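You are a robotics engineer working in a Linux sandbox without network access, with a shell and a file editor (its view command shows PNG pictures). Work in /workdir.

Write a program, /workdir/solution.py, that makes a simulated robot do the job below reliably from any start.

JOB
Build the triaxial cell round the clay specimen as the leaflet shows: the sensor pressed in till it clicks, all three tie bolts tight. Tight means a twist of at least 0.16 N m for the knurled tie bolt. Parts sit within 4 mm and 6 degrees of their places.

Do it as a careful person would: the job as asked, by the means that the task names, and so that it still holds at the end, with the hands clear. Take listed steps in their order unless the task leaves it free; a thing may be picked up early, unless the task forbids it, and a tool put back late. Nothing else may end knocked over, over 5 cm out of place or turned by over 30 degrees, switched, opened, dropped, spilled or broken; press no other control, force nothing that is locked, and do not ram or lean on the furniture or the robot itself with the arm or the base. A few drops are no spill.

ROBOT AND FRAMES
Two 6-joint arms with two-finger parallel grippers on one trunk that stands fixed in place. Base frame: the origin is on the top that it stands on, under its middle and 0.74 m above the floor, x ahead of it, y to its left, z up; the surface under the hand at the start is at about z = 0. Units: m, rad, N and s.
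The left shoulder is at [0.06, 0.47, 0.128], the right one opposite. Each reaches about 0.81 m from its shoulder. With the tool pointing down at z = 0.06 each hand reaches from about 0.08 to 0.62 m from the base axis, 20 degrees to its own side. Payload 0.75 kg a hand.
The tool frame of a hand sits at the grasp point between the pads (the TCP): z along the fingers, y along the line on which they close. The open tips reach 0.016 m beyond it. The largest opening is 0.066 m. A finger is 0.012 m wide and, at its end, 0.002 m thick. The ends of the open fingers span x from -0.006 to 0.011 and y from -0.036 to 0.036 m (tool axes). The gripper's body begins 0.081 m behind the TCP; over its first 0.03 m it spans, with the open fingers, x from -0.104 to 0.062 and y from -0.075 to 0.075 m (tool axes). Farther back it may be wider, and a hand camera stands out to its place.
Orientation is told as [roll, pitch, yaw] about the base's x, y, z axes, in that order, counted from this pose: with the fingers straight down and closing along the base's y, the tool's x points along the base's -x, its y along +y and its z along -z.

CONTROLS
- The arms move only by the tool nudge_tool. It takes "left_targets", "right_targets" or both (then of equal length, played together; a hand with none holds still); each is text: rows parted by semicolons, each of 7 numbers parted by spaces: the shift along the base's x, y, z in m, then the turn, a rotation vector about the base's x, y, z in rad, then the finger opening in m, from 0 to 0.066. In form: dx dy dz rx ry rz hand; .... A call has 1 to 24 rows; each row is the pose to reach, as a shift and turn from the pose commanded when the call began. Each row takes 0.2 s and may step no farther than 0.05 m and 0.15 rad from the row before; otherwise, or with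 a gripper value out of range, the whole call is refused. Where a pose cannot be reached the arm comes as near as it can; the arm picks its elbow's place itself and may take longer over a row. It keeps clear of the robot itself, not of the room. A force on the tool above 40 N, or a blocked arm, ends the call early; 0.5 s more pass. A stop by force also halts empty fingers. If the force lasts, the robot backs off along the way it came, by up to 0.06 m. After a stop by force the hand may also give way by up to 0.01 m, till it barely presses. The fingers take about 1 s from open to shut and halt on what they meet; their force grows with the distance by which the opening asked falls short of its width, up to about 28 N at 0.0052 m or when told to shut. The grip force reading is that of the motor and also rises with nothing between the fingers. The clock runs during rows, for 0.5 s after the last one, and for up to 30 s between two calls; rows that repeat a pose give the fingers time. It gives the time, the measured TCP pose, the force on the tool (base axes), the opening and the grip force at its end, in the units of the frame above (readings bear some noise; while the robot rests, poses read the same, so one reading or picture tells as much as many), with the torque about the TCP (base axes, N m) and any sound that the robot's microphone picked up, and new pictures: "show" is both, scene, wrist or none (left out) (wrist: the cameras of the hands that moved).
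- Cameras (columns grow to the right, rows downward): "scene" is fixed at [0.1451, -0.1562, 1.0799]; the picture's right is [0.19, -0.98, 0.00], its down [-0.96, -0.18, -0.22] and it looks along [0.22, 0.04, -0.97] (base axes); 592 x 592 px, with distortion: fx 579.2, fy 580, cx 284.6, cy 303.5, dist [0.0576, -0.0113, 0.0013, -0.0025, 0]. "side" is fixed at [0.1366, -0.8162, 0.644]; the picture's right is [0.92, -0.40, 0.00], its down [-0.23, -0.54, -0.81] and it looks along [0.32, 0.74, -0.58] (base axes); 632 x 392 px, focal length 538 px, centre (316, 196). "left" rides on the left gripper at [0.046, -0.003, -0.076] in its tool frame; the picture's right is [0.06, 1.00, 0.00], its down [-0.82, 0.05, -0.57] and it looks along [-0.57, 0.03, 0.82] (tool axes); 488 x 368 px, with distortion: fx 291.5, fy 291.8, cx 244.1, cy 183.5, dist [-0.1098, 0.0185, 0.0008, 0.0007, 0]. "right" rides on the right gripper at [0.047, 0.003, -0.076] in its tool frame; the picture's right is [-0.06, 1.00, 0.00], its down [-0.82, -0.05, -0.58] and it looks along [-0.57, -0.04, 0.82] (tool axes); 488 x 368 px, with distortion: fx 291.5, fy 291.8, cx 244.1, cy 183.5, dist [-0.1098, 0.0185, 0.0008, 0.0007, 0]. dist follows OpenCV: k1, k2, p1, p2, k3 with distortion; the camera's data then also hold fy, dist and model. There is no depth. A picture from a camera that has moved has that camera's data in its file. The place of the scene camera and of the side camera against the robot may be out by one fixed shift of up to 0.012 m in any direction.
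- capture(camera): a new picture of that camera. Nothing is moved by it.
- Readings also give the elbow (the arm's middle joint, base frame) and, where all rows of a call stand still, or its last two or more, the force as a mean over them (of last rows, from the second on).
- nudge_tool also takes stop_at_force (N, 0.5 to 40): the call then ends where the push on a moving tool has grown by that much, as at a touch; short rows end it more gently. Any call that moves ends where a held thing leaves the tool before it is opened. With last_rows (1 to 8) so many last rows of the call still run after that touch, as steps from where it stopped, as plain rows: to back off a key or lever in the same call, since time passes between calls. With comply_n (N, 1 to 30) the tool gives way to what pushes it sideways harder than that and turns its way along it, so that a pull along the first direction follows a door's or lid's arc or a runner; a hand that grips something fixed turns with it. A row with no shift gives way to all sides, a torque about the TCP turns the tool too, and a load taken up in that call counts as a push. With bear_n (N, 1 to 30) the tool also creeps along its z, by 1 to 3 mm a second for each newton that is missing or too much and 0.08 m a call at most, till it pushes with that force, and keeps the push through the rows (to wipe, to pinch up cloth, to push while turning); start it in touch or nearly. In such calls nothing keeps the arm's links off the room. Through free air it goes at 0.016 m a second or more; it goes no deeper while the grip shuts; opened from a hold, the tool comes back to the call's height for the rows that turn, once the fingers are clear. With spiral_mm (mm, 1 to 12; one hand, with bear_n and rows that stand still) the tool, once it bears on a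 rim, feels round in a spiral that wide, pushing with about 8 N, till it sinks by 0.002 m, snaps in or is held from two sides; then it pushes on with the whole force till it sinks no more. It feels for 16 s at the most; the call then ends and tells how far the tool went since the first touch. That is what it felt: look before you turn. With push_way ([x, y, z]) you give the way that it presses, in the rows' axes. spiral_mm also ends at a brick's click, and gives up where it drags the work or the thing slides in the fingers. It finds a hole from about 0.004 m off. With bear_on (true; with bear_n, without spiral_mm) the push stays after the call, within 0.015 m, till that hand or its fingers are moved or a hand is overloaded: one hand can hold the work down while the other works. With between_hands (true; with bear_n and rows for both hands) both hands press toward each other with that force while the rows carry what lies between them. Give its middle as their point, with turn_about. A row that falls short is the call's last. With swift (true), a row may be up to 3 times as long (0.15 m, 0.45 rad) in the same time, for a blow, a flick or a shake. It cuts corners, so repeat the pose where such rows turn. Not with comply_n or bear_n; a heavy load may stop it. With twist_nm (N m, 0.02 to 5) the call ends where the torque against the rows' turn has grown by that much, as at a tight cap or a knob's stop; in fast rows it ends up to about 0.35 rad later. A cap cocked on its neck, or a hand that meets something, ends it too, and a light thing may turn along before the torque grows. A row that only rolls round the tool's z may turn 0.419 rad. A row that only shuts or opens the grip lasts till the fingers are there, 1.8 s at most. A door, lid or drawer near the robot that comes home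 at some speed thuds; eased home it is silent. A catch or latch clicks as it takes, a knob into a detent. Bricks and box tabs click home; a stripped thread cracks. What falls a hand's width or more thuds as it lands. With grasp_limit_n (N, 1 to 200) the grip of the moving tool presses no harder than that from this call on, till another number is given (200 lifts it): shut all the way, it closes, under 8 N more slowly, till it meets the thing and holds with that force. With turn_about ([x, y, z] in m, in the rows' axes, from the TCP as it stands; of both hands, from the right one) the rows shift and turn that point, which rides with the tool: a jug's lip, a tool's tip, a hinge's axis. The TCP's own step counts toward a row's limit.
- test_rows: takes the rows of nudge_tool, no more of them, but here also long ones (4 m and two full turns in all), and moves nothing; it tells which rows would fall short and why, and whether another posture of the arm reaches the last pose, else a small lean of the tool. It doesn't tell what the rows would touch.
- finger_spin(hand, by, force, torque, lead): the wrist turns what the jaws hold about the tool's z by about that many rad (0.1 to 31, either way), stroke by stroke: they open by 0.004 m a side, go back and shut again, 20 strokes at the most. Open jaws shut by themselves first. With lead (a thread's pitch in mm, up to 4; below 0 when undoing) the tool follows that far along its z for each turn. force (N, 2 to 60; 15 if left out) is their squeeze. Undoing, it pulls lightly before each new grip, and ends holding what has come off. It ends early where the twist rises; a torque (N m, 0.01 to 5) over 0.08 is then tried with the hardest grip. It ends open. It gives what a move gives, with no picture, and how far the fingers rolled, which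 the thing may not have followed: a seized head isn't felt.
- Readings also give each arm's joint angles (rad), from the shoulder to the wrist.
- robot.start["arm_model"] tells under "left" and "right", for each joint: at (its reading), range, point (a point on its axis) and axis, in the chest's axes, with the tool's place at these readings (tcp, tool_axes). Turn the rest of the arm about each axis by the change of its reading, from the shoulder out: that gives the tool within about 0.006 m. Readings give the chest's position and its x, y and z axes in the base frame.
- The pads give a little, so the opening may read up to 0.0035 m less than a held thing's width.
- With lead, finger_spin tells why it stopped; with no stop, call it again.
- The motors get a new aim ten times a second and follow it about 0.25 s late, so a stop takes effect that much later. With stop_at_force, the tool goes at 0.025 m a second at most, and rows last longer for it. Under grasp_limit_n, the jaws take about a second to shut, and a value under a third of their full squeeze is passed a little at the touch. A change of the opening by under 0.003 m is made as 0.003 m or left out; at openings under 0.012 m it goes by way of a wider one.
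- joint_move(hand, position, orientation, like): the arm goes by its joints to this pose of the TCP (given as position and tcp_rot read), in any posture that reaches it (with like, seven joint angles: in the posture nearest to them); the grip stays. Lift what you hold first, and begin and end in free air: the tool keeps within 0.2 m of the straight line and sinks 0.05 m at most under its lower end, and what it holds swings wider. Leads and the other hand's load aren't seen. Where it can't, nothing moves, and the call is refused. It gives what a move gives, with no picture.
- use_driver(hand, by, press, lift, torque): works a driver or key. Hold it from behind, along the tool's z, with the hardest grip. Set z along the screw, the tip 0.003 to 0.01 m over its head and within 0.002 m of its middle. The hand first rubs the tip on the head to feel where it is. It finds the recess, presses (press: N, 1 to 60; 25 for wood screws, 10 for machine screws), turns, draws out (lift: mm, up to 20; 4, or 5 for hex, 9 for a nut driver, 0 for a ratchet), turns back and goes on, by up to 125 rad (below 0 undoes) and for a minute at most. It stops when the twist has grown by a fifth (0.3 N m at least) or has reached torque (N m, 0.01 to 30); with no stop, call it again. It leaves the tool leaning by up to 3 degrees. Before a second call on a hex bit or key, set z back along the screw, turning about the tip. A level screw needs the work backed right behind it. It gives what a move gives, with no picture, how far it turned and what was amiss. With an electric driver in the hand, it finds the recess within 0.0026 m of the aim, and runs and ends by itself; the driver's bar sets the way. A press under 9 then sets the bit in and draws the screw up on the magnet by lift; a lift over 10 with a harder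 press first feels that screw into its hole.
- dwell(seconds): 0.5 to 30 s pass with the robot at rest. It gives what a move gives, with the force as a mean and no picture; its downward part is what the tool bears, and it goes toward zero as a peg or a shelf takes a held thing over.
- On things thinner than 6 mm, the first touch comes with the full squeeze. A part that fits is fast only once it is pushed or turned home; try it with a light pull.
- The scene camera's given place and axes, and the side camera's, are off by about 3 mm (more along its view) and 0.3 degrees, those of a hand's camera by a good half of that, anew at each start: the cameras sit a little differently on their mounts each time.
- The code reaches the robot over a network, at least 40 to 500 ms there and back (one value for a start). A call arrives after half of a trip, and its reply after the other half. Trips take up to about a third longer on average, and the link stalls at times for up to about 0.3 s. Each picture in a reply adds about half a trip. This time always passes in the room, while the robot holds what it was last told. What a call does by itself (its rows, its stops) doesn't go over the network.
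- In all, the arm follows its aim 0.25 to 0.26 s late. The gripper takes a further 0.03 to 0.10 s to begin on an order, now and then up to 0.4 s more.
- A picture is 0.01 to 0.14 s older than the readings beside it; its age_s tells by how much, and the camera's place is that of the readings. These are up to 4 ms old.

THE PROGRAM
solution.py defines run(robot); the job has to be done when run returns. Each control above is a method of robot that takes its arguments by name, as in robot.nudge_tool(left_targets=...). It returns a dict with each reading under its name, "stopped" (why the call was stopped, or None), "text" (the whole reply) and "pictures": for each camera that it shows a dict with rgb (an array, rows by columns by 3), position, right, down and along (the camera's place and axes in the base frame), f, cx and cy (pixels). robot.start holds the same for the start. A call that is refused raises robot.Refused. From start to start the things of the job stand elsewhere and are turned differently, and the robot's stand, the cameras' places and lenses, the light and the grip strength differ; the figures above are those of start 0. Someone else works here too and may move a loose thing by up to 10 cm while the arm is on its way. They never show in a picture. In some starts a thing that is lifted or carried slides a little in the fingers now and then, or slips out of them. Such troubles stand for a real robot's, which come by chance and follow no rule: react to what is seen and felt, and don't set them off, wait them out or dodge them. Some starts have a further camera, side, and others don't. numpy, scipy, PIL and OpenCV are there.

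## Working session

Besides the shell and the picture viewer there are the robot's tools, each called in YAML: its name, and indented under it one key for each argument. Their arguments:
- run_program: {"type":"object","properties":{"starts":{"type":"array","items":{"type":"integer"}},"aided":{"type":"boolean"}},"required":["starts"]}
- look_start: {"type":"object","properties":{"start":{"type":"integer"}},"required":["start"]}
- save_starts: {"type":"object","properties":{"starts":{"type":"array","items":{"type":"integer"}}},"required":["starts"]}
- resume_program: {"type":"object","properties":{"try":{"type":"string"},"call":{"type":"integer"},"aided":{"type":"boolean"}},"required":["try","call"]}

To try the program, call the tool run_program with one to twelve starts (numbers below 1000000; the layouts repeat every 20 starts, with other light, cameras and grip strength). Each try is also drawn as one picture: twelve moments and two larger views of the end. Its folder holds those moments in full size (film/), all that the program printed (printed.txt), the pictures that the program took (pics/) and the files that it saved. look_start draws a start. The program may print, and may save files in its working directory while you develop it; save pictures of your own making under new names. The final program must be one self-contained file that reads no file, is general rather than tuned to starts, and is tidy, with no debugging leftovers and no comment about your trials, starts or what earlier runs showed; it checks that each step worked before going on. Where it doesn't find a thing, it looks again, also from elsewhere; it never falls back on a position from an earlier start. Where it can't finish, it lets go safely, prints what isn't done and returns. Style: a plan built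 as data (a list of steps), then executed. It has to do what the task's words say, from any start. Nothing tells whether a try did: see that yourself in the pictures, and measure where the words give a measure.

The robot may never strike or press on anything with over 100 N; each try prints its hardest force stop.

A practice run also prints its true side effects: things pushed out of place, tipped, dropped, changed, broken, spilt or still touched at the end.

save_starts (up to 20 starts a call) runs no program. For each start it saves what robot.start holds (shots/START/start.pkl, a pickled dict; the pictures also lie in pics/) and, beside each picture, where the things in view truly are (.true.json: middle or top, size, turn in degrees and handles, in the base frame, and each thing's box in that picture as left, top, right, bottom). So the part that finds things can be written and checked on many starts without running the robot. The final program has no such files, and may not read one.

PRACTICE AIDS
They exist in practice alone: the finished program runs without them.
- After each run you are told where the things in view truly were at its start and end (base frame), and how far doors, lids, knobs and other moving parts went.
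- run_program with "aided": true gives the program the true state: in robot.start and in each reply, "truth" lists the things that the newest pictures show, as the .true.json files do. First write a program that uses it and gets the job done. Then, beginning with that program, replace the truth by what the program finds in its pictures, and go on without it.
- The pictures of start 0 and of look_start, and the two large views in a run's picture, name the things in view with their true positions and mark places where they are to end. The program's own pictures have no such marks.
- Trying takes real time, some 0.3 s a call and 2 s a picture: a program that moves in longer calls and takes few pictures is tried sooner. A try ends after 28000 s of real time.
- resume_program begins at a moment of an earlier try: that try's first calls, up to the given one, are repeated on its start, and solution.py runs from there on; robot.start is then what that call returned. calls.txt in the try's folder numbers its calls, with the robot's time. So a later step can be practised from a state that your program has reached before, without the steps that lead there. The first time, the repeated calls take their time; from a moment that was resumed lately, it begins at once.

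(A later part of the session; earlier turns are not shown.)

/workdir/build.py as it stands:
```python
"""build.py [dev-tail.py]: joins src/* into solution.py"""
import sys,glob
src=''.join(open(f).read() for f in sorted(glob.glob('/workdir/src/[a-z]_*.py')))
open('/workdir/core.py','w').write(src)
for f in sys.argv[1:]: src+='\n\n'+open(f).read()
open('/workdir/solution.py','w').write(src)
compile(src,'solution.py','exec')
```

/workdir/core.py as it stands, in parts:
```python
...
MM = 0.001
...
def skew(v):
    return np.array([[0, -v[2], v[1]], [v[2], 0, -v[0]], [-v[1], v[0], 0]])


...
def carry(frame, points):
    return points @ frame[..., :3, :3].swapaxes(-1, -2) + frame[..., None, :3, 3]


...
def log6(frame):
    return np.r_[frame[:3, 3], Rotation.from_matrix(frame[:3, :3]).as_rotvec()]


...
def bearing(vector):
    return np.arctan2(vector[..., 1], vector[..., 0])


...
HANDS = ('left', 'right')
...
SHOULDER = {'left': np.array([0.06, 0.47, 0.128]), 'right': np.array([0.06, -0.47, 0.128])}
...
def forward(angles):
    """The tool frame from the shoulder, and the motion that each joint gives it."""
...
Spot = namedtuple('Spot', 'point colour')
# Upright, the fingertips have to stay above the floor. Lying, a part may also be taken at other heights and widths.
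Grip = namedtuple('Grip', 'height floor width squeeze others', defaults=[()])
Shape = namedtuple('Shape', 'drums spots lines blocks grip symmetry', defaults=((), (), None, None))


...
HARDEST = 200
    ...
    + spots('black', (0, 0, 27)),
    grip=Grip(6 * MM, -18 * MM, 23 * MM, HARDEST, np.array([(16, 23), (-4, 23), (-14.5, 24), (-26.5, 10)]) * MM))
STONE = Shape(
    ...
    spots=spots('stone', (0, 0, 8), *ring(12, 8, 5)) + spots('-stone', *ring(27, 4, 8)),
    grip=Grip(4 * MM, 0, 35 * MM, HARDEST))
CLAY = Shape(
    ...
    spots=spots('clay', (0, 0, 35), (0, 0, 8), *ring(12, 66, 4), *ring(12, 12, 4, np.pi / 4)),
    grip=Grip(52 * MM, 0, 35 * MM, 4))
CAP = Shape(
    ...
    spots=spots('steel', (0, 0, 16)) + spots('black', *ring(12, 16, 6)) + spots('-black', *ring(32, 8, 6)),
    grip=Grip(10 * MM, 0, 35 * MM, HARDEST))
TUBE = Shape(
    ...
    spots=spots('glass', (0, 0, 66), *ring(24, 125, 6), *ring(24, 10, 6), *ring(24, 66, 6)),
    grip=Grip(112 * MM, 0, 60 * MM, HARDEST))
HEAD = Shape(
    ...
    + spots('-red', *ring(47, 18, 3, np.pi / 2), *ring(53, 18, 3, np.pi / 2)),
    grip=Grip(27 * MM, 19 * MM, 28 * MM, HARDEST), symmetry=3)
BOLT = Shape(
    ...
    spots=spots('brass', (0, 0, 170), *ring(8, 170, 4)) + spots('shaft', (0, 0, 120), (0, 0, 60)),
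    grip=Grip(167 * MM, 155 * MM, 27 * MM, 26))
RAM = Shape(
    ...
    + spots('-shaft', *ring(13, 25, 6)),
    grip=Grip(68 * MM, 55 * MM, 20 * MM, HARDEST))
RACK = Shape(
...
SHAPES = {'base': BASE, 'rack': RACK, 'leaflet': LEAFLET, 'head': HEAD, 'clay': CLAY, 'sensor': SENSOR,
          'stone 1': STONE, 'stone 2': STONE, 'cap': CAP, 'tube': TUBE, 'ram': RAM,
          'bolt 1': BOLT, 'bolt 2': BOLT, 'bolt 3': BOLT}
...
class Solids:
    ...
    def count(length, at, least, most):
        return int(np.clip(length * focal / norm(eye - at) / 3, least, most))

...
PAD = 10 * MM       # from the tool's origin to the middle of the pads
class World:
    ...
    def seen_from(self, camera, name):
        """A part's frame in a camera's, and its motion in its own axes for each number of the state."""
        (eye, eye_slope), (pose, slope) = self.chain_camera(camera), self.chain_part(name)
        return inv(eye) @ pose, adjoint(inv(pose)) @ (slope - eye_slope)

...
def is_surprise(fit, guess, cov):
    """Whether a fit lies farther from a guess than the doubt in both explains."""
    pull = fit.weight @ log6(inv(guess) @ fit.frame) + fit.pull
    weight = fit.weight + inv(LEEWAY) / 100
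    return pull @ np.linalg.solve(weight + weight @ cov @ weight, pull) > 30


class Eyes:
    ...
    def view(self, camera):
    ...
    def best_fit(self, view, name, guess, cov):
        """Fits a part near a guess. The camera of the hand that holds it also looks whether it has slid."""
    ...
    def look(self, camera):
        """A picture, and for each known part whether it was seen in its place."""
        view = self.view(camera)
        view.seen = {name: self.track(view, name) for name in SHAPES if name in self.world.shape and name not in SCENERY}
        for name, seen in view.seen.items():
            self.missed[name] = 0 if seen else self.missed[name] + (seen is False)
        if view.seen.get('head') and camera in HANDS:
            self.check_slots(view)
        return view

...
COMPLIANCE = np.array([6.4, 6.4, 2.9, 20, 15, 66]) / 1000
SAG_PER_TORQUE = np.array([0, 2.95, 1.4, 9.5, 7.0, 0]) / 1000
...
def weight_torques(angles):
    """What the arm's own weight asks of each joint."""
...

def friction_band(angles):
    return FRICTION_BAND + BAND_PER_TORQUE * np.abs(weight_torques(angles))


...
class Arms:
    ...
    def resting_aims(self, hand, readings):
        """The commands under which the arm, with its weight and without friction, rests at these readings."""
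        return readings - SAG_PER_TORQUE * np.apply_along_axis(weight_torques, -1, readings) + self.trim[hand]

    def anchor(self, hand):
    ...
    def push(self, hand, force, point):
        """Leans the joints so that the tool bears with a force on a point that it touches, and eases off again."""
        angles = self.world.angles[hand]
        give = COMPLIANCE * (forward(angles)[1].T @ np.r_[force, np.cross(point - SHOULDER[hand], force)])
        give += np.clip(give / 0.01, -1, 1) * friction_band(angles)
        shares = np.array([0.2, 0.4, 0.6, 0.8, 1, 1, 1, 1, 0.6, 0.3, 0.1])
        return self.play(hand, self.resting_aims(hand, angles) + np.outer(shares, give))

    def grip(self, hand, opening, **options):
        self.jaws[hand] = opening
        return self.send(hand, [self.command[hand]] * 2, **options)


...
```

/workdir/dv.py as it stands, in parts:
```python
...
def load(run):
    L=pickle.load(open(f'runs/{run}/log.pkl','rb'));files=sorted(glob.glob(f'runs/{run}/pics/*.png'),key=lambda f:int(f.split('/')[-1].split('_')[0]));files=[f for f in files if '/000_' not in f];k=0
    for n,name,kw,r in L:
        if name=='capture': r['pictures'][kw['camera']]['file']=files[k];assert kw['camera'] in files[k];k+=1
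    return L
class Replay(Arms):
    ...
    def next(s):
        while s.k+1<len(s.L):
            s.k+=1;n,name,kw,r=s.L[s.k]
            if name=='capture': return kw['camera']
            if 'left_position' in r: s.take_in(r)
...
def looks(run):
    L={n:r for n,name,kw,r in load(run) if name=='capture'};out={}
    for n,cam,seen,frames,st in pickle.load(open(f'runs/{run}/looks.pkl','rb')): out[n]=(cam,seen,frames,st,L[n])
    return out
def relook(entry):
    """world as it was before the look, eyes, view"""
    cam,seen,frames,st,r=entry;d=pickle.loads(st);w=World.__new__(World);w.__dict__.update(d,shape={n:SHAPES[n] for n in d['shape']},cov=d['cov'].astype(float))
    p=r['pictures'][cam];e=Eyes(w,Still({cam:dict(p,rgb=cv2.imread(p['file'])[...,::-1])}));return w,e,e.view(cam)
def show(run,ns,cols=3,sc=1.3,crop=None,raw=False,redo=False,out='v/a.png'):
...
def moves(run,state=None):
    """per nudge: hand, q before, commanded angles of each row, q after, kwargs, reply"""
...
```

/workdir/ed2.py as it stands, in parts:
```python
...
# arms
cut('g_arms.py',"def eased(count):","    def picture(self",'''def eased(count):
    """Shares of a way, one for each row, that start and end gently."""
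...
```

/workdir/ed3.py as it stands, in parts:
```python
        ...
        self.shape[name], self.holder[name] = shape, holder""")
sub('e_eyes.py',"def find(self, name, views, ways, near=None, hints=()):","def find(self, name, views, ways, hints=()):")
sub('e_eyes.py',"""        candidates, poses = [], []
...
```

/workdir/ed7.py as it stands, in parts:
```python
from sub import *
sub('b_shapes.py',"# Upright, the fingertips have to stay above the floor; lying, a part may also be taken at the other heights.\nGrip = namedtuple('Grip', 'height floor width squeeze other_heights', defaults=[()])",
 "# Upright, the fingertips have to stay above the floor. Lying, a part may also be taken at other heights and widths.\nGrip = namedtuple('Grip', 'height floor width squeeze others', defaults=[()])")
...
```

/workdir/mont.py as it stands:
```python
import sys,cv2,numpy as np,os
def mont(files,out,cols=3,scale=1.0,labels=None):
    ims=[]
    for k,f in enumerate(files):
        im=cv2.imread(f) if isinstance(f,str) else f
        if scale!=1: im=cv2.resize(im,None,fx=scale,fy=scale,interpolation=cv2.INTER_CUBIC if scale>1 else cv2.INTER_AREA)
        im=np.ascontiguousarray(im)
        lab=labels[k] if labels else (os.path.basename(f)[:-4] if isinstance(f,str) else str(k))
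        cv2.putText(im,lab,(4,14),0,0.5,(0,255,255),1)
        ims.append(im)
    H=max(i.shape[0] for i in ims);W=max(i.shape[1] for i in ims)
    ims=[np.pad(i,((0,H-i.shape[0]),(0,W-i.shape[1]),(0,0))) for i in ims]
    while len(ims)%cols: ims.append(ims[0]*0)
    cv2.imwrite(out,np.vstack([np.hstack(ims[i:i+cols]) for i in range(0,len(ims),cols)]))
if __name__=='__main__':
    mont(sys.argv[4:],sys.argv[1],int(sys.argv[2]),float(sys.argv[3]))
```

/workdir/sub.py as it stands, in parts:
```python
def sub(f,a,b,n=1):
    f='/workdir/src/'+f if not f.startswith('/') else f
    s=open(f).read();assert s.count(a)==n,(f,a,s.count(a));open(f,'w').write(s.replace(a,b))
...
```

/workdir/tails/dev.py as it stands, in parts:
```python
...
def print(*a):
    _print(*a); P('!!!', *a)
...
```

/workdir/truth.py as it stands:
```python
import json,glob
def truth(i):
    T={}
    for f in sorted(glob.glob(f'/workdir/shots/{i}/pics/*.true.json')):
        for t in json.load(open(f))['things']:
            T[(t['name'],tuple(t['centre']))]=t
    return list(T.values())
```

```bash
cd /workdir && python3 build.py && cat > t18.py <<'E'
from dv import *
import re
R={}
for d in sorted(glob.glob('runs/026_*')):
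    run=d.split('/')[1];K=pickle.load(open(d+'/looks.pkl','rb'));H=[(n,pickle.loads(st)['holder']) for n,c,s,f,st in K];rows=[]
    for n,h,q0,A,q1,kw,r in moves(run):
        if r['stopped'] or len(A)<8: continue
        a=[x for m,x in H if m<n];b=[x for m,x in H if m>n]
        if not a or not b: continue
        ha=next((k for k,v in a[-1].items() if v==h),None);hb=next((k for k,v in b[0].items() if v==h),None)
        if ha!=hb: continue
        way=np.sign(A[-4]-A[-6]);good=np.abs(A[-4]-A[-7])>0.003
        res=q1-A[-1]-SAG_PER_TORQUE*weight_torques(q1)
        T,J=forward(q1);p=carry(T,0.025*Z)[0];unit=COMPLIANCE*(J.T@np.r_[-Z,np.cross(p,-Z)])
        rows.append((h,ha and ha.split()[0],res,unit,J,p))
    for h in HANDS:
        e=[r[2] for r in rows if r[0]==h and r[1] is None];b=np.median(e,0)
        for hh,k,res,unit,J,p in rows:
            if hh==h and k:
                dz=(J[:3]-skew(p)@J[3:])[2];R.setdefault(k,[]).append((dz@(res-b),dz@unit,*(res-b)[[1,2,4]],*unit[[1,2,4]]))
for k,r in R.items():
    r=np.array(r);print(k,len(r),'N by z %.2f'%(r[:,0].sum()/r[:,1].sum()),'sd %.1f mm'%(1000*np.std(r[:,0]-r[:,1]*r[:,0].sum()/r[:,1].sum())),'by joint',(r[:,2:5]*r[:,5:8]).sum(0)/(r[:,5:8]**2).sum(0),'mm/N %.1f'%(r[:,1].mean()*1000))
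E
python3 t18.py
```

```text
clay 15 N by z 0.48 sd 3.4 mm by joint [0.2 1.7 0.8] mm/N -2.6
cap 19 N by z -0.55 sd 6.7 mm by joint [-0.4 -1.7  2.3] mm/N -2.3
head 21 N by z 1.10 sd 4.9 mm by joint [-0.3  7.7  1. ] mm/N -3.2
sensor 56 N by z -0.47 sd 4.7 mm by joint [-0.  -2.8 -1.4] mm/N -1.9
stone 28 N by z -1.65 sd 5.6 mm by joint [-1.9 -0.7  0.8] mm/N -2.3
tube 40 N by z 0.53 sd 3.6 mm by joint [0.5 0.9 0.3] mm/N -2.8
bolt 54 N by z -0.55 sd 4.7 mm by joint [-1.8  4.8 -0.4] mm/N -2.0
ram 19 N by z -0.42 sd 3.1 mm by joint [-1.2  2.8 -0.4] mm/N -2.1
```

```bash
cd /workdir && cat > t18.py <<'E'
from dv import *
import re
R={}
for d in sorted(glob.glob('runs/02[56]_*')):
    run=d.split('/')[1];rows=[];txt=open(d+'/dev.txt').read()
    K=pickle.load(open(d+'/looks.pkl','rb'));H=[(n,pickle.loads(st)['holder']) for n,c,s,f,st in K]
    free={int(m[1]) for m in re.finditer(r'(\d+) move \w \d+ rows t=\d+ miss \[[^]]*\] *\n',txt)}
    for n,h,q0,A,q1,kw,r in moves(run):
        if r['stopped'] or len(A)<4 or n not in free: continue
        a=[x for m,x in H if m<n];b=[x for m,x in H if m>n]
        if not a or not b: continue
        ha=next((k for k,v in a[-1].items() if v==h),None);hb=next((k for k,v in b[0].items() if v==h),None)
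        if ha!=hb: continue
        way=(A[-2]-A[-1])/friction_band(q1);way=np.where((np.abs(way)>0.8)&((q1-q0)*way>0.003),np.sign(way),np.nan)
        res=q1-A[-1]-SAG_PER_TORQUE*weight_torques(q1)
        T,J=forward(q1);p=carry(T,0.025*Z)[0];unit=J.T@np.r_[-Z,np.cross(p,-Z)]
        rows.append((h,ha and ha.split()[0],res+0*way,unit,way))
    for h in HANDS:
        e=np.array([r[2] for r in rows if r[0]==h and r[1] is None]);W=np.array([r[4] for r in rows if r[0]==h and r[1] is None])
        up=np.nanmedian(np.where(W>0,e,np.nan),0);dn=np.nanmedian(np.where(W<0,e,np.nan),0)
        for hh,k,res,unit,way in rows:
            if hh==h and k: R.setdefault(k,[]).append(np.r_[res-np.where(way>0,up,dn),unit,way])
for k,r in R.items():
    r=np.array(r);out=[]
    for j in (1,2,3,4):
        ok=np.isfinite(r[:,j]);x,y,w=r[ok,6+j],r[ok,j],r[ok,12+j]
        c=np.linalg.lstsq(np.c_[x,w*np.abs(x)],y,rcond=None)[0]
        out.append('j%d n%d %.2fN fr%.2f sd%.1f'%(j,ok.sum(),c[0]/COMPLIANCE[j],c[1]/COMPLIANCE[j],1000*np.std(y-np.c_[x,w*np.abs(x)]@c)))
    print(k,*out,sep=' | ')
E
python3 t18.py 2>&1 | grep -v -i warn
```

```text
clay | j1 n60 1.07N fr-0.38 sd3.3 | j2 n79 0.01N fr-0.68 sd5.3 | j3 n42 1.23N fr0.27 sd2.2 | j4 n72 1.42N fr-0.27 sd4.0
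head | j1 n66 3.09N fr-0.95 sd3.8 | j2 n111 3.57N fr0.89 sd6.1 | j3 n63 -0.58N fr2.62 sd2.8 | j4 n92 1.87N fr0.84 sd4.5
sensor | j1 n95 0.51N fr-0.24 sd3.0 | j2 n102 1.36N fr-0.14 sd3.8 | j3 n96 1.15N fr0.05 sd4.7 | j4 n92 -0.38N fr-0.18 sd3.5
stone | j1 n124 0.29N fr-0.13 sd3.6 | j2 n166 -1.54N fr0.72 sd4.7 | j3 n93 0.04N fr0.92 sd2.7 | j4 n166 1.25N fr0.38 sd3.8
cap | j1 n63 0.19N fr0.28 sd3.1 | j2 n99 -0.99N fr1.20 sd5.4 | j3 n61 -1.69N fr0.92 sd2.9 | j4 n92 0.51N fr0.18 sd4.2
tube | j1 n89 0.85N fr-0.17 sd3.1 | j2 n127 0.69N fr0.51 sd4.6 | j3 n84 2.37N fr0.71 sd3.8 | j4 n120 0.32N fr0.42 sd3.4
bolt | j1 n431 0.86N fr-0.33 sd3.6 | j2 n541 0.95N fr0.14 sd5.0 | j3 n301 0.68N fr0.36 sd2.3 | j4 n495 -0.55N fr0.11 sd3.4
ram | j1 n68 0.62N fr0.10 sd3.6 | j2 n71 -0.73N fr1.40 sd5.5 | j3 n23 -0.33N fr0.08 sd2.4 | j4 n63 1.28N fr0.96 sd4.2
```

```bash
cd /workdir && cat > t19.py <<'E'
from dv import *
import sys
for run in sys.argv[1:]:
    K=pickle.load(open(f'runs/{run}/looks.pkl','rb'));last=None;out=[]
    for n,c,s,f,st in K:
        v=pickle.loads(st)['value']
        if 'base' not in v or n<40: continue
        p=np.r_[v['base'][:2,3]*1000,np.degrees(bearing(v['base'][:3,0]))]
        if last is None or abs(p[2]-last[2])>0.7 or norm(p[:2]-last[:2])>2.5: out.append(f'{n}:{p}');last=p
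    print(run,*out)
E
python3 t19.py 026_start314 026_start300; sed -n 655,675p runs/026_start314/dev.txt | cut -c1-150;  sed -n 925,960p runs/026_start314/dev.txt | cut -c1-150
```

```text
026_start314 40:[205.4   6.7  84. ] 559:[204.9   8.8  82.8] 573:[203.3   8.4  81. ] 582:[201.4   9.   78.8]
026_start300 40:[ 461.3 -125.4  175.7] 437:[ 460.7 -126.1  176.8]
     circle 1.28 
  563 move r 13 rows t=1330 miss [ 0.6 -1.1  0.3] 
  564 look right ok: hd b1 b2  
  565 look left ok: be hd sr te b1 b2 b3  
     offset bolt 1 [ 0.  -0.1  0.8] lean 0.1 
  566 move r 1 rows t=1333 miss [0.4 0.4 2.2] 
  567 grip r 0 -> 26.5 27.8 
     circle -1.30 
  569 move r 16 rows t=1340 miss [17.4 -6.1  4.3] tz 0.03 stopped in row 17 (right hand): the held thing left the tool; the commanded pose is now the 
  570 grip r 41 -> 41.2 0.3 
     circle 1.29 
  571 move r 13 rows t=1348 miss [ 1.   0.1 -2.5] 
  572 look right ok: hd b1 b2  
  573 look left ok: be hd sr te b1 b2 b3  
     offset bolt 1 [ 0.  -0.2  0.7] lean 0.1 
  574 move r 1 rows t=1351 miss [ 1.7 -0.6 -0.2] 
  575 move r 1 rows t=1353 miss [ 0.1 -0.3  2.6] 
  576 move r 1 rows t=1355 miss [ 0.1  0.3 -2. ] 
  577 grip r 0 -> 26.5 27.7 
     circle -1.30 
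  578 move r 16 rows t=1361 miss [ 8.1 -4.2  0.3] tz 0.29 
  800 grip l 0 -> 26.5 27.9 
     circle -1.30 
  801 move l 20 rows t=2016 miss [-9.9 -0.6  0.7] tz 0.04 
  802 grip l 41 -> 40.7 0.1 
     circle 1.30 
  803 move l 16 rows t=2023 miss [-0.4  0.4  0. ] 
  804 look left ok: be hd sr b1 b3  
  805 look right ok: be hd te b1 b2 b3  
     offset bolt 3 [ 0.1 -0.   1.4] lean 0.1 
  806 grip l 0 -> 26.5 28.1 
     circle -1.30 
  807 move l 20 rows t=2032 miss [-10.1  -0.9   0.2] tz 0.30 
  808 grip l 41 -> 40.7 0.0 
     circle 1.30 
  809 move l 16 rows t=2038 miss [-0.3  0.2  0.3] 
  810 look left ok: be hd sr b1 b3  
  811 look right ok: be hd te b1 b2 b3  
     offset bolt 3 [ 0.1 -0.   1.5] lean 0.1 
  812 grip l 0 -> 26.5 27.7 
     circle -1.30 
  814 move l 20 rows t=2048 miss [-18.9  -5.1   4.5] tz 0.02 stopped in row 20 (left hand): the held thing left the tool; the commanded pose is now th
  815 grip l 41 -> 40.9 0.0 
     circle 1.29 
  816 move l 16 rows t=2055 miss [ 0.1 -0.7 -1.4] 
  817 look left ok: be hd sr b1 b3  
  818 look right ok: be hd te b1 b2 b3  
     offset bolt 3 [ 0.1 -0.   1.4] lean 0.1 
  819 move l 8 rows t=2060 miss [-0.7 -0.1  0.6] 
STEP 13 fit ram call 820 cpu 134 mem 329
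  821 look scene ok: be hd sr b1 b2  
TAKE ram right cost 0.7 o42 [ 0.8 15. ]
  823 move r 24 rows t=2071 miss [-1.4  1.2 -0.7] 
  824 look right ok: rm  
  825 move r 5 rows t=2075 miss [-0.2 -0.1  0.4] 
  826 look right ok: rm  
  827 move r 3 rows t=2078 miss [ 0.3 -0.2  0.6] tz -0.03 
```

View /workdir/start0/pics/000_scene.png

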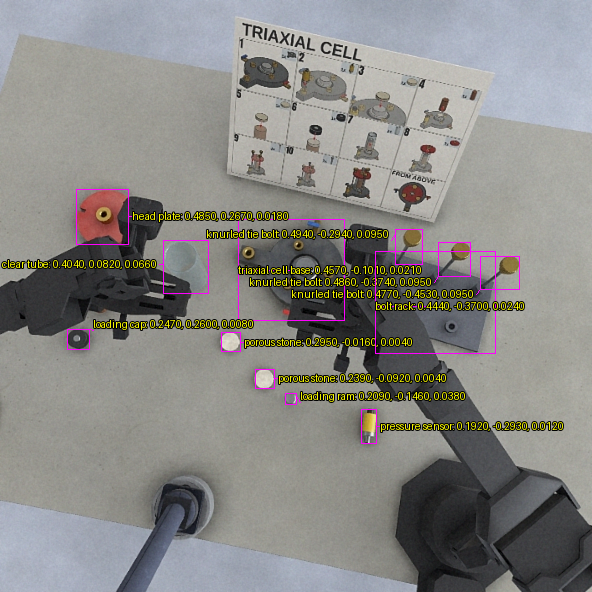

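```bash
cd /workdir && ls shots/0 shots/0/pics; python3 -c "
import json,glob
f=sorted(glob.glob('shots/0/pics/*scene*.true.json'))[0]
d=json.load(open(f));print(str(d)[:1500])"
```

```text
shots/0:
pics
start.pkl

shots/0/pics:
000_left.json
000_left.png
000_left.true.json
000_right.json
000_right.png
000_right.true.json
000_scene.json
000_scene.png
000_scene.true.json
000_side.json
000_side.png
000_side.true.json
{'time_s': 0.0, 'things': [{'name': 'triaxial cell base', 'centre': [0.457, -0.101, 0.021], 'size': [0.208, 0.203, 0.042], 'yaw': 176.0, 'tilt': 0, 'foot_top_z': [0.0, 0.042], 'box': [238, 219, 344, 320]}, {'name': 'porous stone', 'centre': [0.239, -0.092, 0.004], 'size': [0.035, 0.035, 0.008], 'yaw': 119.0, 'tilt': 0, 'foot_top_z': [0.0, 0.008], 'box': [255, 369, 274, 388]}, {'name': 'clay specimen', 'centre': [0.32, 0.24, 0.035], 'size': [0.035, 0.035, 0.07], 'yaw': -28.0, 'tilt': 0, 'foot_top_z': [0.0, 0.07]}, {'name': 'porous stone', 'centre': [0.295, -0.016, 0.004], 'size': [0.035, 0.035, 0.008], 'yaw': 157.0, 'tilt': 0, 'foot_top_z': [0.0, 0.008], 'box': [221, 332, 240, 351]}, {'name': 'loading cap', 'centre': [0.247, 0.26, 0.008], 'size': [0.035, 0.035, 0.016], 'yaw': 69.0, 'tilt': 0, 'foot_top_z': [0.0, 0.016], 'box': [67, 329, 89, 349]}, {'name': 'clear tube', 'centre': [0.404, 0.082, 0.066], 'size': [0.06, 0.06, 0.132], 'yaw': -60.0, 'tilt': 0, 'foot_top_z': [0.0, 0.132], 'box': [163, 240, 208, 293]}, {'name': 'head plate', 'centre': [0.485, 0.267, 0.018], 'size': [0.113, 0.114, 0.036], 'yaw': -127.0, 'tilt': 0, 'foot_top_z': [0.0, 0.036], 'box': [76, 189, 128, 244]}, {'name': 'loading ram', 'centre': [0.209, -0.146, 0.038], 'size': [0.02, 0.02, 0.075], 'yaw': -76.0, 'tilt': 0, 'foot_top_z': [0.0, 0.075], 'box': [285, 393, 296, 404]}, {'name': 'pressure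 sensor', 'centre': [0.192, -0.293, 0.012], 'size': [0.024, 0.023, 0.06], 'yaw': 92.0, 'tilt': 90, 'foot_top_z': [0
```

```bash
cd /workdir && python3 -c "
from dv import *
show('026_start310',[363,372],2,1.3)
K=looks('026_start310')
for n in (359,363,367,372):
    if n not in K: continue
    w,e,v=relook(K[n]);g,s=w.seen_from(v.camera,'base');cov=s@w.cov@s.T;f=e.best_fit(v,'base',g,cov);print(n,f.support,f.colour,f.count,is_surprise(f,g,cov),log6(inv(g)@f.frame)*1000)
"; grep -c "BAD.* base" runs/02[56]*/dev.txt | tr '\n' ' ' | sed 's/runs.//g;s/.dev.txt//g'
```

```text
363 0.6576576576576577 0.06943885359877211 111 False [ 2.7 -0.6 -0.6 -3.5 10.5  3.5]
367 0.6216216216216216 0.05321652648559392 111 True [ 2.6 -0.7 -1.2 -4.2 11.3  2.8]
372 0.6727272727272727 0.07950087677588201 110 False [ 2.3 -0.7 -1.  -4.6 12.5  3.7]
025_start204:1 025_start206:0 025_start207:0 025_start208:0 025_start209:0 025_start211:0 025_start212:0 025_start213:4 025_start215:0 025_start216:4 025_start217:0 025_start218:0 026_start300:0 026_start301:0 026_start302:3 026_start303:0 026_start304:0 026_start305:0 026_start310:12 026_start311:0 026_start312:2 026_start313:9 026_start314:1 026_start315:0 
```

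View /workdir/v/a.png

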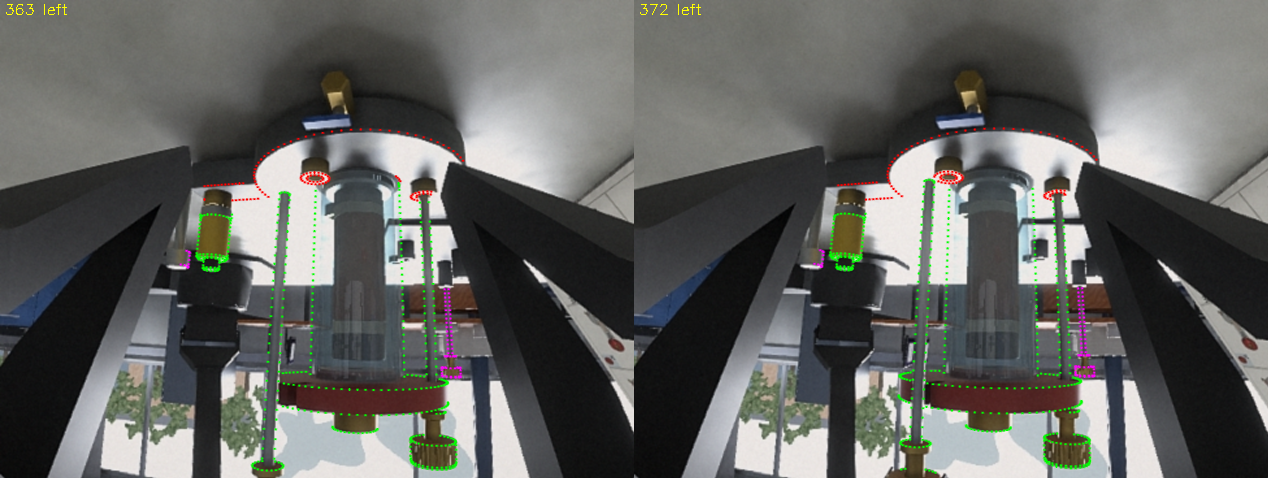

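```bash
cd /workdir && cp -r src old/src_026 && python3 - <<'E'
from sub import *
sub('e_eyes.py',"""        if view.seen.get('head') and camera in HANDS:
""","""        riders = [seen for name, seen in view.seen.items() if self.world.holder[name] == 'base']
        if riders.count(True) > riders.count(False) + 1:
            self.missed['base'] = 0        # glare may hide the base, but what stands on it tells that it is there
        if view.seen.get('head') and camera in HANDS:
""")
sub('b_shapes.py',"""# Upright, the fingertips have to stay above the floor. Lying, a part may also be taken at other heights and widths.
Grip = namedtuple('Grip', 'height floor width squeeze others', defaults=[()])
""","""# Upright, the fingertips have to stay above the floor. Lying, a part may also be taken at other heights and widths.
# The squeeze and the weight are in N.
Grip = namedtuple('Grip', 'height floor width squeeze weight others', defaults=[()])
""")
sub('b_shapes.py',"23 * MM, HARDEST, np.array","23 * MM, HARDEST, 0.5, np.array")
sub('b_shapes.py',"Grip(4 * MM, 0, 35 * MM, HARDEST)","Grip(4 * MM, 0, 35 * MM, HARDEST, 0.2)")
sub('b_shapes.py',"Grip(52 * MM, 0, 35 * MM, 4)","Grip(52 * MM, 0, 35 * MM, 4, 1.0)")
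sub('b_shapes.py',"Grip(10 * MM, 0, 35 * MM, HARDEST)","Grip(10 * MM, 0, 35 * MM, HARDEST, 0.2)")
sub('b_shapes.py',"Grip(112 * MM, 0, 60 * MM, HARDEST)","Grip(112 * MM, 0, 60 * MM, HARDEST, 0.8)")
sub('b_shapes.py',"28 * MM, HARDEST)","28 * MM, HARDEST, 3.0)")
sub('b_shapes.py',"27 * MM, 26)","27 * MM, 26, 0.8)")
sub('b_shapes.py',"20 * MM, HARDEST)","20 * MM, HARDEST, 0.4)")
sub('g_arms.py',"def friction_band(",'''def give_under(angles, force, point):
    """How far the joints give under a force at a point, which is told from the shoulder."""
    return COMPLIANCE * (forward(angles)[1].T @ np.r_[force, np.cross(point, force)])


def sag(angles, load):
    """How far the joints give under the arm's own weight and that of a held part."""
    return SAG_PER_TORQUE * weight_torques(angles) + give_under(angles, -load * Z, carry(forward(angles)[0], PAD * Z)[0])


def friction_band(''')
sub('g_arms.py',"""        \"\"\"The commands under which the arm, with its weight and without friction, rests at these readings.\"\"\"
        return readings - SAG_PER_TORQUE * np.apply_along_axis(weight_torques, -1, readings) + self.trim[hand]
""","""        \"\"\"The commands under which the arm, with its load and without friction, rests at these readings.\"\"\"
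        held = self.world.held(hand)
        return readings - np.apply_along_axis(sag, -1, readings, SHAPES[held].grip.weight if held else 0) + self.trim[hand]
""")
sub('g_arms.py',"give = COMPLIANCE * (forward(angles)[1].T @ np.r_[force, np.cross(point - SHOULDER[hand], force)])","give = give_under(angles, force, point - SHOULDER[hand])")
E
python3 build.py; python3 - <<'E'
import os;os.chdir('/workdir')
import sys;sys.path.insert(0,'.')
from core import *
q=np.array([0.3,0.5,1.2,0.1,0.9,0.2])
print((forward(q+sag(q,3))[0]-forward(q+sag(q,0))[0])[:3,3]*1000,(forward(q+sag(q,0))[0]-forward(q)[0])[:3,3]*1000)
E
cat src/f_planner.py; cat src/a_geometry.py | head -60
```

```text
[-1.52218885 -0.56888561 -8.71511669] [ -1.51413866  -0.48335637 -19.04032438]


# ---------------------------------------------------------------- choosing poses and ways

BODY_MARGIN, ARM_MARGIN, WAY_MARGIN = 5 * MM, 12 * MM, 20 * MM
LINE_OF_SIGHT = np.array([0, -0.15, 1]) / np.hypot(0.15, 1)
GRASP_TILTS, GRASP_SPINS = np.radians(np.arange(-150, 151, 7.5)), np.radians(np.arange(0, 360, 10))
TIP_GAP, STAND_OFF, LIFT = 1.5 * MM, 70 * MM, 50 * MM
Choice = namedtuple('Choice', 'cost hand grasp width opening')


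def release_opening(shape):
    return min(shape.grip.width + 14 * MM, WIDE_OPEN)


def joint_length(steps):
    """About how far, in metres, the hand goes in these steps of the joints."""
    return norm(steps * [0.45, 0.45, 0.35, 0.17, 0.2, 0.13], axis=-1)


class Planner:
    """Tells which poses an arm can take, and finds ways between them."""

    def __init__(self, world):
        self.world = world
        self.tried = {hand: [] for hand in HANDS}       # a second attempt is better made with another grasp

    def ease(self, hand, tools):
        """How far, in rad, the nearest joint is from its end. A stretched arm is unsteady, so the elbow counts less."""
        angles = self.world.angles_for(hand, tools)
        return np.minimum((angles - JOINT_LOW) / [1, 1, 3, 1, 1, 1], JOINT_HIGH - angles).min(-1)

    def balls(self, hand, tools=None):
        """An arm and its load as centres and radii, where it is or at these tool frames."""
        world, load = self.world, self.world.held(hand)
        tools = world.tool(hand)[None] if tools is None else tools
        links = robot_links(hand, tools, world.opening[hand])
        if load:
            points = carry(tools @ world.value[load], skin(world.shape[load]))
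            links.append((points, np.zeros(points.shape[1])))
        return (np.vstack([centres.reshape(-1, 3) for centres, _ in links]),
                np.concatenate([np.tile(radii, len(tools)) for _, radii in links]))

    def clearance(self, hand, tools, opening, ignore=(), other_arm=None, table=True):
        """For each tool frame, the room that the arm and its load have; the bulkier links are asked for more."""
        world, load = self.world, self.world.held(hand)
        solids, links = world.solids(ignore), robot_links(hand, tools, opening)
        margins = [0, 0] + [BODY_MARGIN] * len(HAND_BALLS) + [ARM_MARGIN] * 2
        if load and load not in ignore:
            links.append((carry(tools @ world.value[load], skin(world.shape[load])), 0))
            margins.append(0)
        room = np.full(tools.shape[:-2], 0.06)
        for (centres, radii), margin in zip(links, margins):
            distance = solids.distance(centres)
            if table or margin:
                distance = np.minimum(distance, centres[..., 2])
            if other_arm:
                apart = (cdist(centres.reshape(-1, 3), other_arm[0]) - other_arm[1]).min(1)
                distance = np.minimum(distance, apart.reshape(distance.shape) - ARM_MARGIN)
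            room = np.minimum(room, (distance - radii).min(-1) - margin)
        return room

    def stops(self, hand, end, room):
        """Joint angles for one end of a way, followed by those of places with room above and beside it."""
        angle, radius, height, heading, tilt, roll = to_polar(hand, end)
        tools = from_polar(hand, [
            (angle + aside / radius, max(radius - pull, 0.2), height + rise, heading, tilt * share, roll * share)
            for rise in (0.02, 0.07, 0.12, 0.18, 0.25, 0.32) for pull in (-0.06, 0, 0.07, 0.16, 0.26)
            for aside, share in ((0, 1), (0, 0.4), (-0.08, 1), (0.08, 1))])
        tools = tools[self.ease(hand, tools) > 0.06]
        return self.world.angles_for(hand, np.vstack([end[None], tools[room(tools) > WAY_MARGIN]]))

    def route(self, hand, goal, margin=WAY_MARGIN):
        """A short one of many ways up, across and down that keeps clear, as joint angles row by row."""
        world, other_arm = self.world, self.balls(OTHER[hand])
        ends = np.array([world.tool(hand), goal])

        def room(tools):
            return self.clearance(hand, tools, world.opening[hand], other_arm=other_arm)

        @cache
        def is_clear(start, end):
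            angles = np.linspace(start, end, int(joint_length(np.subtract(end, start)) / 0.015) + 2)
            near_ends = end_room[:, None] + 0.2 * joint_length(angles - np.array([[first[0]], [last[0]]]))
            return (room(world.tools_at(hand, angles)) >= np.minimum(near_ends.min(0), margin)).all()

        end_room = room(ends) - 1.5 * MM
        if end_room[1] < 0 or self.ease(hand, goal) < 0:
            raise Trouble(f'the {hand} arm cannot be where it is needed')
        first, last = (self.stops(hand, end, room) for end in ends)
        lengths = joint_length(first - first[0])[:, None] + joint_length(first[:, None] - last) + joint_length(last - last[0])
        ranks = np.unique(np.geomspace(1, lengths.size, 700).astype(int)) - 1
        for index in np.argsort(lengths, axis=None)[ranks]:
            corners = [tuple(angles) for angles in (first[0], first[index // len(last)], last[index % len(last)], last[0])]
            if is_clear(*corners[:2]) and is_clear(*corners[2:]) and is_clear(*corners[1:3]):
                return self.paced(hand, np.array(corners))
        raise Trouble(f'the {hand} arm has no clear way')

    def paced(self, hand, corners):
        """Rows along a way: short ones at its corners and where there is little room, since the arm trails behind."""
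        marks = np.r_[0, np.cumsum(joint_length(np.diff(corners, axis=0)) + 1e-9)]
        along = np.linspace(0, marks[-1], int(marks[-1] / 0.008) + 2)

        def angles_at(places):
            return np.transpose([np.interp(places, marks, joint) for joint in corners.T])

        room = self.clearance(hand, self.world.tools_at(hand, angles_at(along)), self.world.opening[hand])
        steps = np.clip(np.minimum(0.65 * room, np.sqrt(0.02 * np.abs(along[:, None] - marks).min(1))), 0.008, 0.04)
        rows = np.r_[0, np.cumsum(2 * np.diff(along) / (steps[1:] + steps[:-1]))]
        return angles_at(np.interp(np.linspace(0, rows[-1], int(rows[-1]) + 2)[1:], rows, along))

    def viewpoints(self, hand, target, distances, lowest=0.0):
        """Tool frames in reach from which the hand's camera looks at a point."""
        headings, tilts, distances = (grid.ravel() for grid in np.meshgrid(
            np.radians(np.arange(0, 360, 15)), np.radians(np.arange(-30, 41, 10)), distances))
        eye, axes = self.world.value[hand, 'lens'], attitude(headings, tilts)
        sights = eye[:3, 3] + distances[:, None] * (eye[:3, :3] @ LINE_OF_SIGHT)
        tools = rigid(axes, target - np.einsum('nij,nj->ni', axes, sights))
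        radius = norm((tools[:, :3, 3] - SHOULDER[hand])[:, :2], axis=1)
        return tools[(self.ease(hand, tools) > 0.1) & (tools[:, 2, 3] > lowest) & (radius > 0.2)]

    def first_clear(self, hand, tools, costs, other_arm, room=WAY_MARGIN + 5 * MM):
        """The cheapest of these tool frames that has room."""
        order = np.argsort(costs)
        for batch in np.array_split(order, len(order) // 20 + 1):
            clear = self.clearance(hand, tools[batch], WIDE_OPEN, other_arm=other_arm) > room if len(batch) else []
            if np.any(clear):
                return tools[batch[clear][0]]
        raise Trouble(f'the {hand} hand has no place to look from')

    def grasps(self, name, pose):
        """Tool frames in a part's frame, by place along its axis, by tilt and by spin about its axis."""
        grip = self.world.shape[name].grip
        if is_lying(pose):
            tilts, spins = GRASP_TILTS, GRASP_SPINS + bearing(pose[2])
            heights = np.array([[grip.height]] + [[height] for height, _ in grip.others])
        else:
            tilts, spins = GRASP_TILTS[np.abs(GRASP_TILTS) < 1.4], GRASP_SPINS
            lowest = grip.floor + TIP_GAP + 6.2 * MM * (np.cos(tilts) + np.abs(np.sin(tilts)))
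            heights = np.maximum(grip.height, lowest)[None]
        return rigid(attitude(spins, tilts[:, None]), heights[..., None, None] * Z) @ shift(-PAD * Z)

    def bother(self, hand, name, tools, offsets, opening):
        """What speaks against gripping a part with these tool frames, backing off from there and moving by the offsets."""
        stages = np.array([tools, tools @ shift(-0.035 * Z), tools @ shift(-STAND_OFF * Z)] + [shift(way) @ tools for way in offsets])
        ease = self.ease(hand, stages).min(0)
        cost = np.full(ease.shape, np.inf)
        able = (ease > 0.02) & (np.abs(tools[..., 2, 1]) < 0.12) & (tools[..., 2, 2] < -0.2)
        if able.any():
            room = self.clearance(hand, stages[:, able], opening, ignore=[name], table=False).min(0)
            polars = to_polar(hand, tools[able])
            cost[able] = np.where(room > 2 * MM, 0, np.inf) + 3 * np.exp(-room / 0.007) + 2 * np.exp(-ease[able] / 0.08) \
                + polars[:, 4] ** 2 + 0.03 * polars[:, 3] ** 2
            for tried in self.tried[hand]:
                cost[able] += 3 * np.exp(-(((tools[able] - tried) * [1.4, 1.4, 1.4, 30]) ** 2).sum((1, 2)))
        return cost

    def can_turn(self, hand, name, tools):
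        able = (self.ease(hand, tools) > 0.06) & (tools[..., 2, 2] < -0.5)
        if able.any():
            able[able] = self.clearance(hand, tools[able], release_opening(self.world.shape[name]), [name], table=False) > 2.5 * MM
        return able

    def arcs(self, hand, name, tools):
        """For tool frames all round an upright part, through how many rad the hand can turn it clockwise."""
        able = self.can_turn(hand, name, tools)
        reached = np.cumprod([np.roll(able, k, axis=-1) for k in range(len(GRASP_SPINS))], axis=0)
        return GRASP_SPINS[1] * reached[1:].sum(0)

    def swing(self, hand, name, axis, grasp, most):
        """Through how many rad the arm can take a grasp clockwise round an axis."""
        tools = axis @ rigid(turn(Z, -np.arange(0.05, most, 0.05))) @ grasp
        return 0.05 * np.cumprod(self.can_turn(hand, name, tools)).sum()

    def placing(self, hand, name, tools, approach, turning):
        """What speaks against ending with tool frames that lie all round a part; turning weighs the arc that is left."""
        cost = self.bother(hand, name, tools, approach, release_opening(self.world.shape[name]))
        return cost + turning / (self.arcs(hand, name, tools) + 0.01) if turning else cost

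    def looks_alike(self, name, seat, turns):
        """Whether a part may sit on its seat turned by these angles."""
        return np.abs(wrap(turns, 2 * np.pi / (1 if is_lying(seat) else self.world.shape[name].symmetry or 36))) < 0.01

    def endings(self, name, pose, seat, approach, turning=0):
        """For each hand and each grasp of a part, the least that speaks against ending with it on a seat."""
        tools, allowed = seat @ self.grasps(name, pose), self.looks_alike(name, seat, GRASP_SPINS - GRASP_SPINS[:, None])
        return {hand: np.where(allowed, self.placing(hand, name, tools, approach, turning)[..., None, :], np.inf).min(-1)
                for hand in HANDS}

    def choose(self, name, pose, endings=None):
        """The best hand, grasp and opening to take a part from a pose. The usual place and a wide opening are liked best."""
        grip, choices = self.world.shape[name].grip, []
        widths = [grip.width] + [width for _, width in grip.others]
        for place, (grasps, width) in enumerate(zip(self.grasps(name, pose), widths)):
            for hand, (narrow, spare) in itertools.product(HANDS, enumerate((22 * MM, 11 * MM))):
                opening = min(width + spare, WIDE_OPEN)
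                costs = self.bother(hand, name, pose @ grasps, [LIFT * Z], opening) + narrow + 0.5 * place
                costs += endings[hand][place] if endings else 0
                choices.append(Choice(costs.min(), hand, grasps.reshape(-1, 4, 4)[costs.argmin()], width, opening))
        return min(choices, key=lambda choice: choice.cost)

    def best_turn(self, name, seat, approach, turning):
        """How best to turn a held part about its axis on its seat."""
        tools = seat @ rigid(turn(Z, GRASP_SPINS)) @ inv(self.world.value[name])
        costs = self.placing(self.world.holder[name], name, tools, approach, turning)
        costs[~self.looks_alike(name, seat, GRASP_SPINS)] = np.inf
        if costs.min() == np.inf:
            raise Trouble(f'the {name} cannot be set down the way it is held')
        return rigid(turn(Z, GRASP_SPINS[costs.argmin()]))

    def choose_for_turning(self, name, seat):
        """The best hand and first grasp for strokes round a part while it sinks to its seat, and their arc."""
        shape, poses = self.world.shape[name], (self.world.pose(name), seat)
        grasps = self.grasps(name, seat)[0]
        costs = np.array([np.maximum(*(self.placing(hand, name, pose @ grasps, [], 4) for pose in poses)) for hand in HANDS])
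        if costs.min() == np.inf:
            raise Trouble(f'no hand can turn the {name}')
        side, tilt, spin = np.unravel_index(costs.argmin(), costs.shape)
        choice = Choice(costs.min(), HANDS[side], grasps[tilt, spin], shape.grip.width, release_opening(shape))
        return choice, min(self.swing(choice.hand, name, pose, choice.grasp, 6) for pose in poses)

    def stopover(self, name, endings):
        """A grasp and a place on the table such that a part put down there can be taken on to its seat."""
        pose, best = self.world.pose(name), (np.inf, None, None)
        least = self.choose(name, pose).cost
        places = table_grid(0.04, (0.12, -0.4), (0.5, 0.4))
        room = self.world.solids([name]).distance(places + 0.02 * Z, 0.15)
        reach = np.max([norm(places - SHOULDER[hand] * (X + Y), axis=1) for hand in HANDS], axis=0)
        rest = np.eye(4)
        if is_lying(pose):
            rest = lying_frame(self.world.shape[name])
            rest = rest @ rigid(turn(Z, bearing(rest[2]) - bearing(pose[2])))
        for place in places[np.argsort(0.2 * reach - room)[:45:3]]:
            for heading in np.radians(np.arange(0, 360, 45) if is_lying(pose) else [0]):
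                spot = rigid(turn(Z, heading), place) @ rest
                onward = self.choose(name, spot, endings)
                if least + onward.cost < best[0]:
                    first = self.choose(name, pose, self.endings(name, pose, spot, [LIFT * Z]))
                    best = min(best, (first.cost + onward.cost, first, spot), key=lambda option: option[0])
            if best[0] < least + 4 or least == np.inf:
                break
        if best[0] == np.inf:
            raise Trouble(f'no hand can bring the {name} to its place')
        return best[1:]
"""Builds the triaxial cell round the clay specimen, in the order of the leaflet.

One Kalman filter holds the pose of every part and the errors of the arms and cameras. It is fed
by fitting the outlines of the parts to the edges in the pictures. Each part is looked at before
it is taken, in the hand, over its seat and after it is let go; the free hand lends its camera.
"""
import itertools
from collections import Counter, namedtuple
from contextlib import suppress
from functools import cache, cached_property

import cv2
import numpy as np
from numpy.linalg import inv, norm
from scipy.spatial.distance import cdist
from scipy.spatial.transform import Rotation

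MM = 0.001
X, Y, Z = np.eye(3)


class Trouble(Exception):
    """A step did not go as planned."""


# ---------------------------------------------------------------- frames

def skew(v):
    return np.array([[0, -v[2], v[1]], [v[2], 0, -v[0]], [-v[1], v[0], 0]])


def turn(axis, angle):
    """The rotation about an axis, for one angle or many."""
    angle = np.asarray(angle)[..., None, None]
    return np.eye(3) + np.sin(angle) * skew(axis) + (1 - np.cos(angle)) * (skew(axis) @ skew(axis))


def rigid(rotation=np.eye(3), position=np.zeros(3)):
    frame = np.zeros(np.broadcast_shapes(np.shape(rotation)[:-2], np.shape(position)[:-1]) + (4, 4))
    frame[..., :3, :3], frame[..., :3, 3], frame[..., 3, 3] = rotation, position, 1
    return frame


def shift(offset):
    return rigid(position=offset)


def carry(frame, points):
    return points @ frame[..., :3, :3].swapaxes(-1, -2) + frame[..., None, :3, 3]


def exp6(step):
    return rigid(Rotation.from_rotvec(step[3:]).as_matrix(), step[:3])


def log6(frame):
    return np.r_[frame[:3, 3], Rotation.from_matrix(frame[:3, :3]).as_rotvec()]


def adjoint(frame):
```

```bash
cd /workdir && timeout 400 python3 sim.py 6 2>&1 | tail -3; ./mk "dict(cap=4000)"
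```

```text
6 cpu37 rows2287s bend0.44 |se R0.3/o45/t-8 R1.8/o45/t38 |st R1.6/o57/t23 |cl L0.8/o57/t30 |st L1.9/o57/t30 |ca L2.0/o57/t30 |tu R1.7/o66/t38 |he L1.4/o50/t38 |bo R3.7/o49/t52 arc1.4 |bo R2.4/o49/t30 arc1.5 |bo R3.6/o49/t45 arc1.4 |bo L3.8/o41/t45 arc1.8 |bo R3.3/o41/t37 arc1.8 |bo R4.2/o41/t45 arc1.6 |ra R1.8/o42/t45
```

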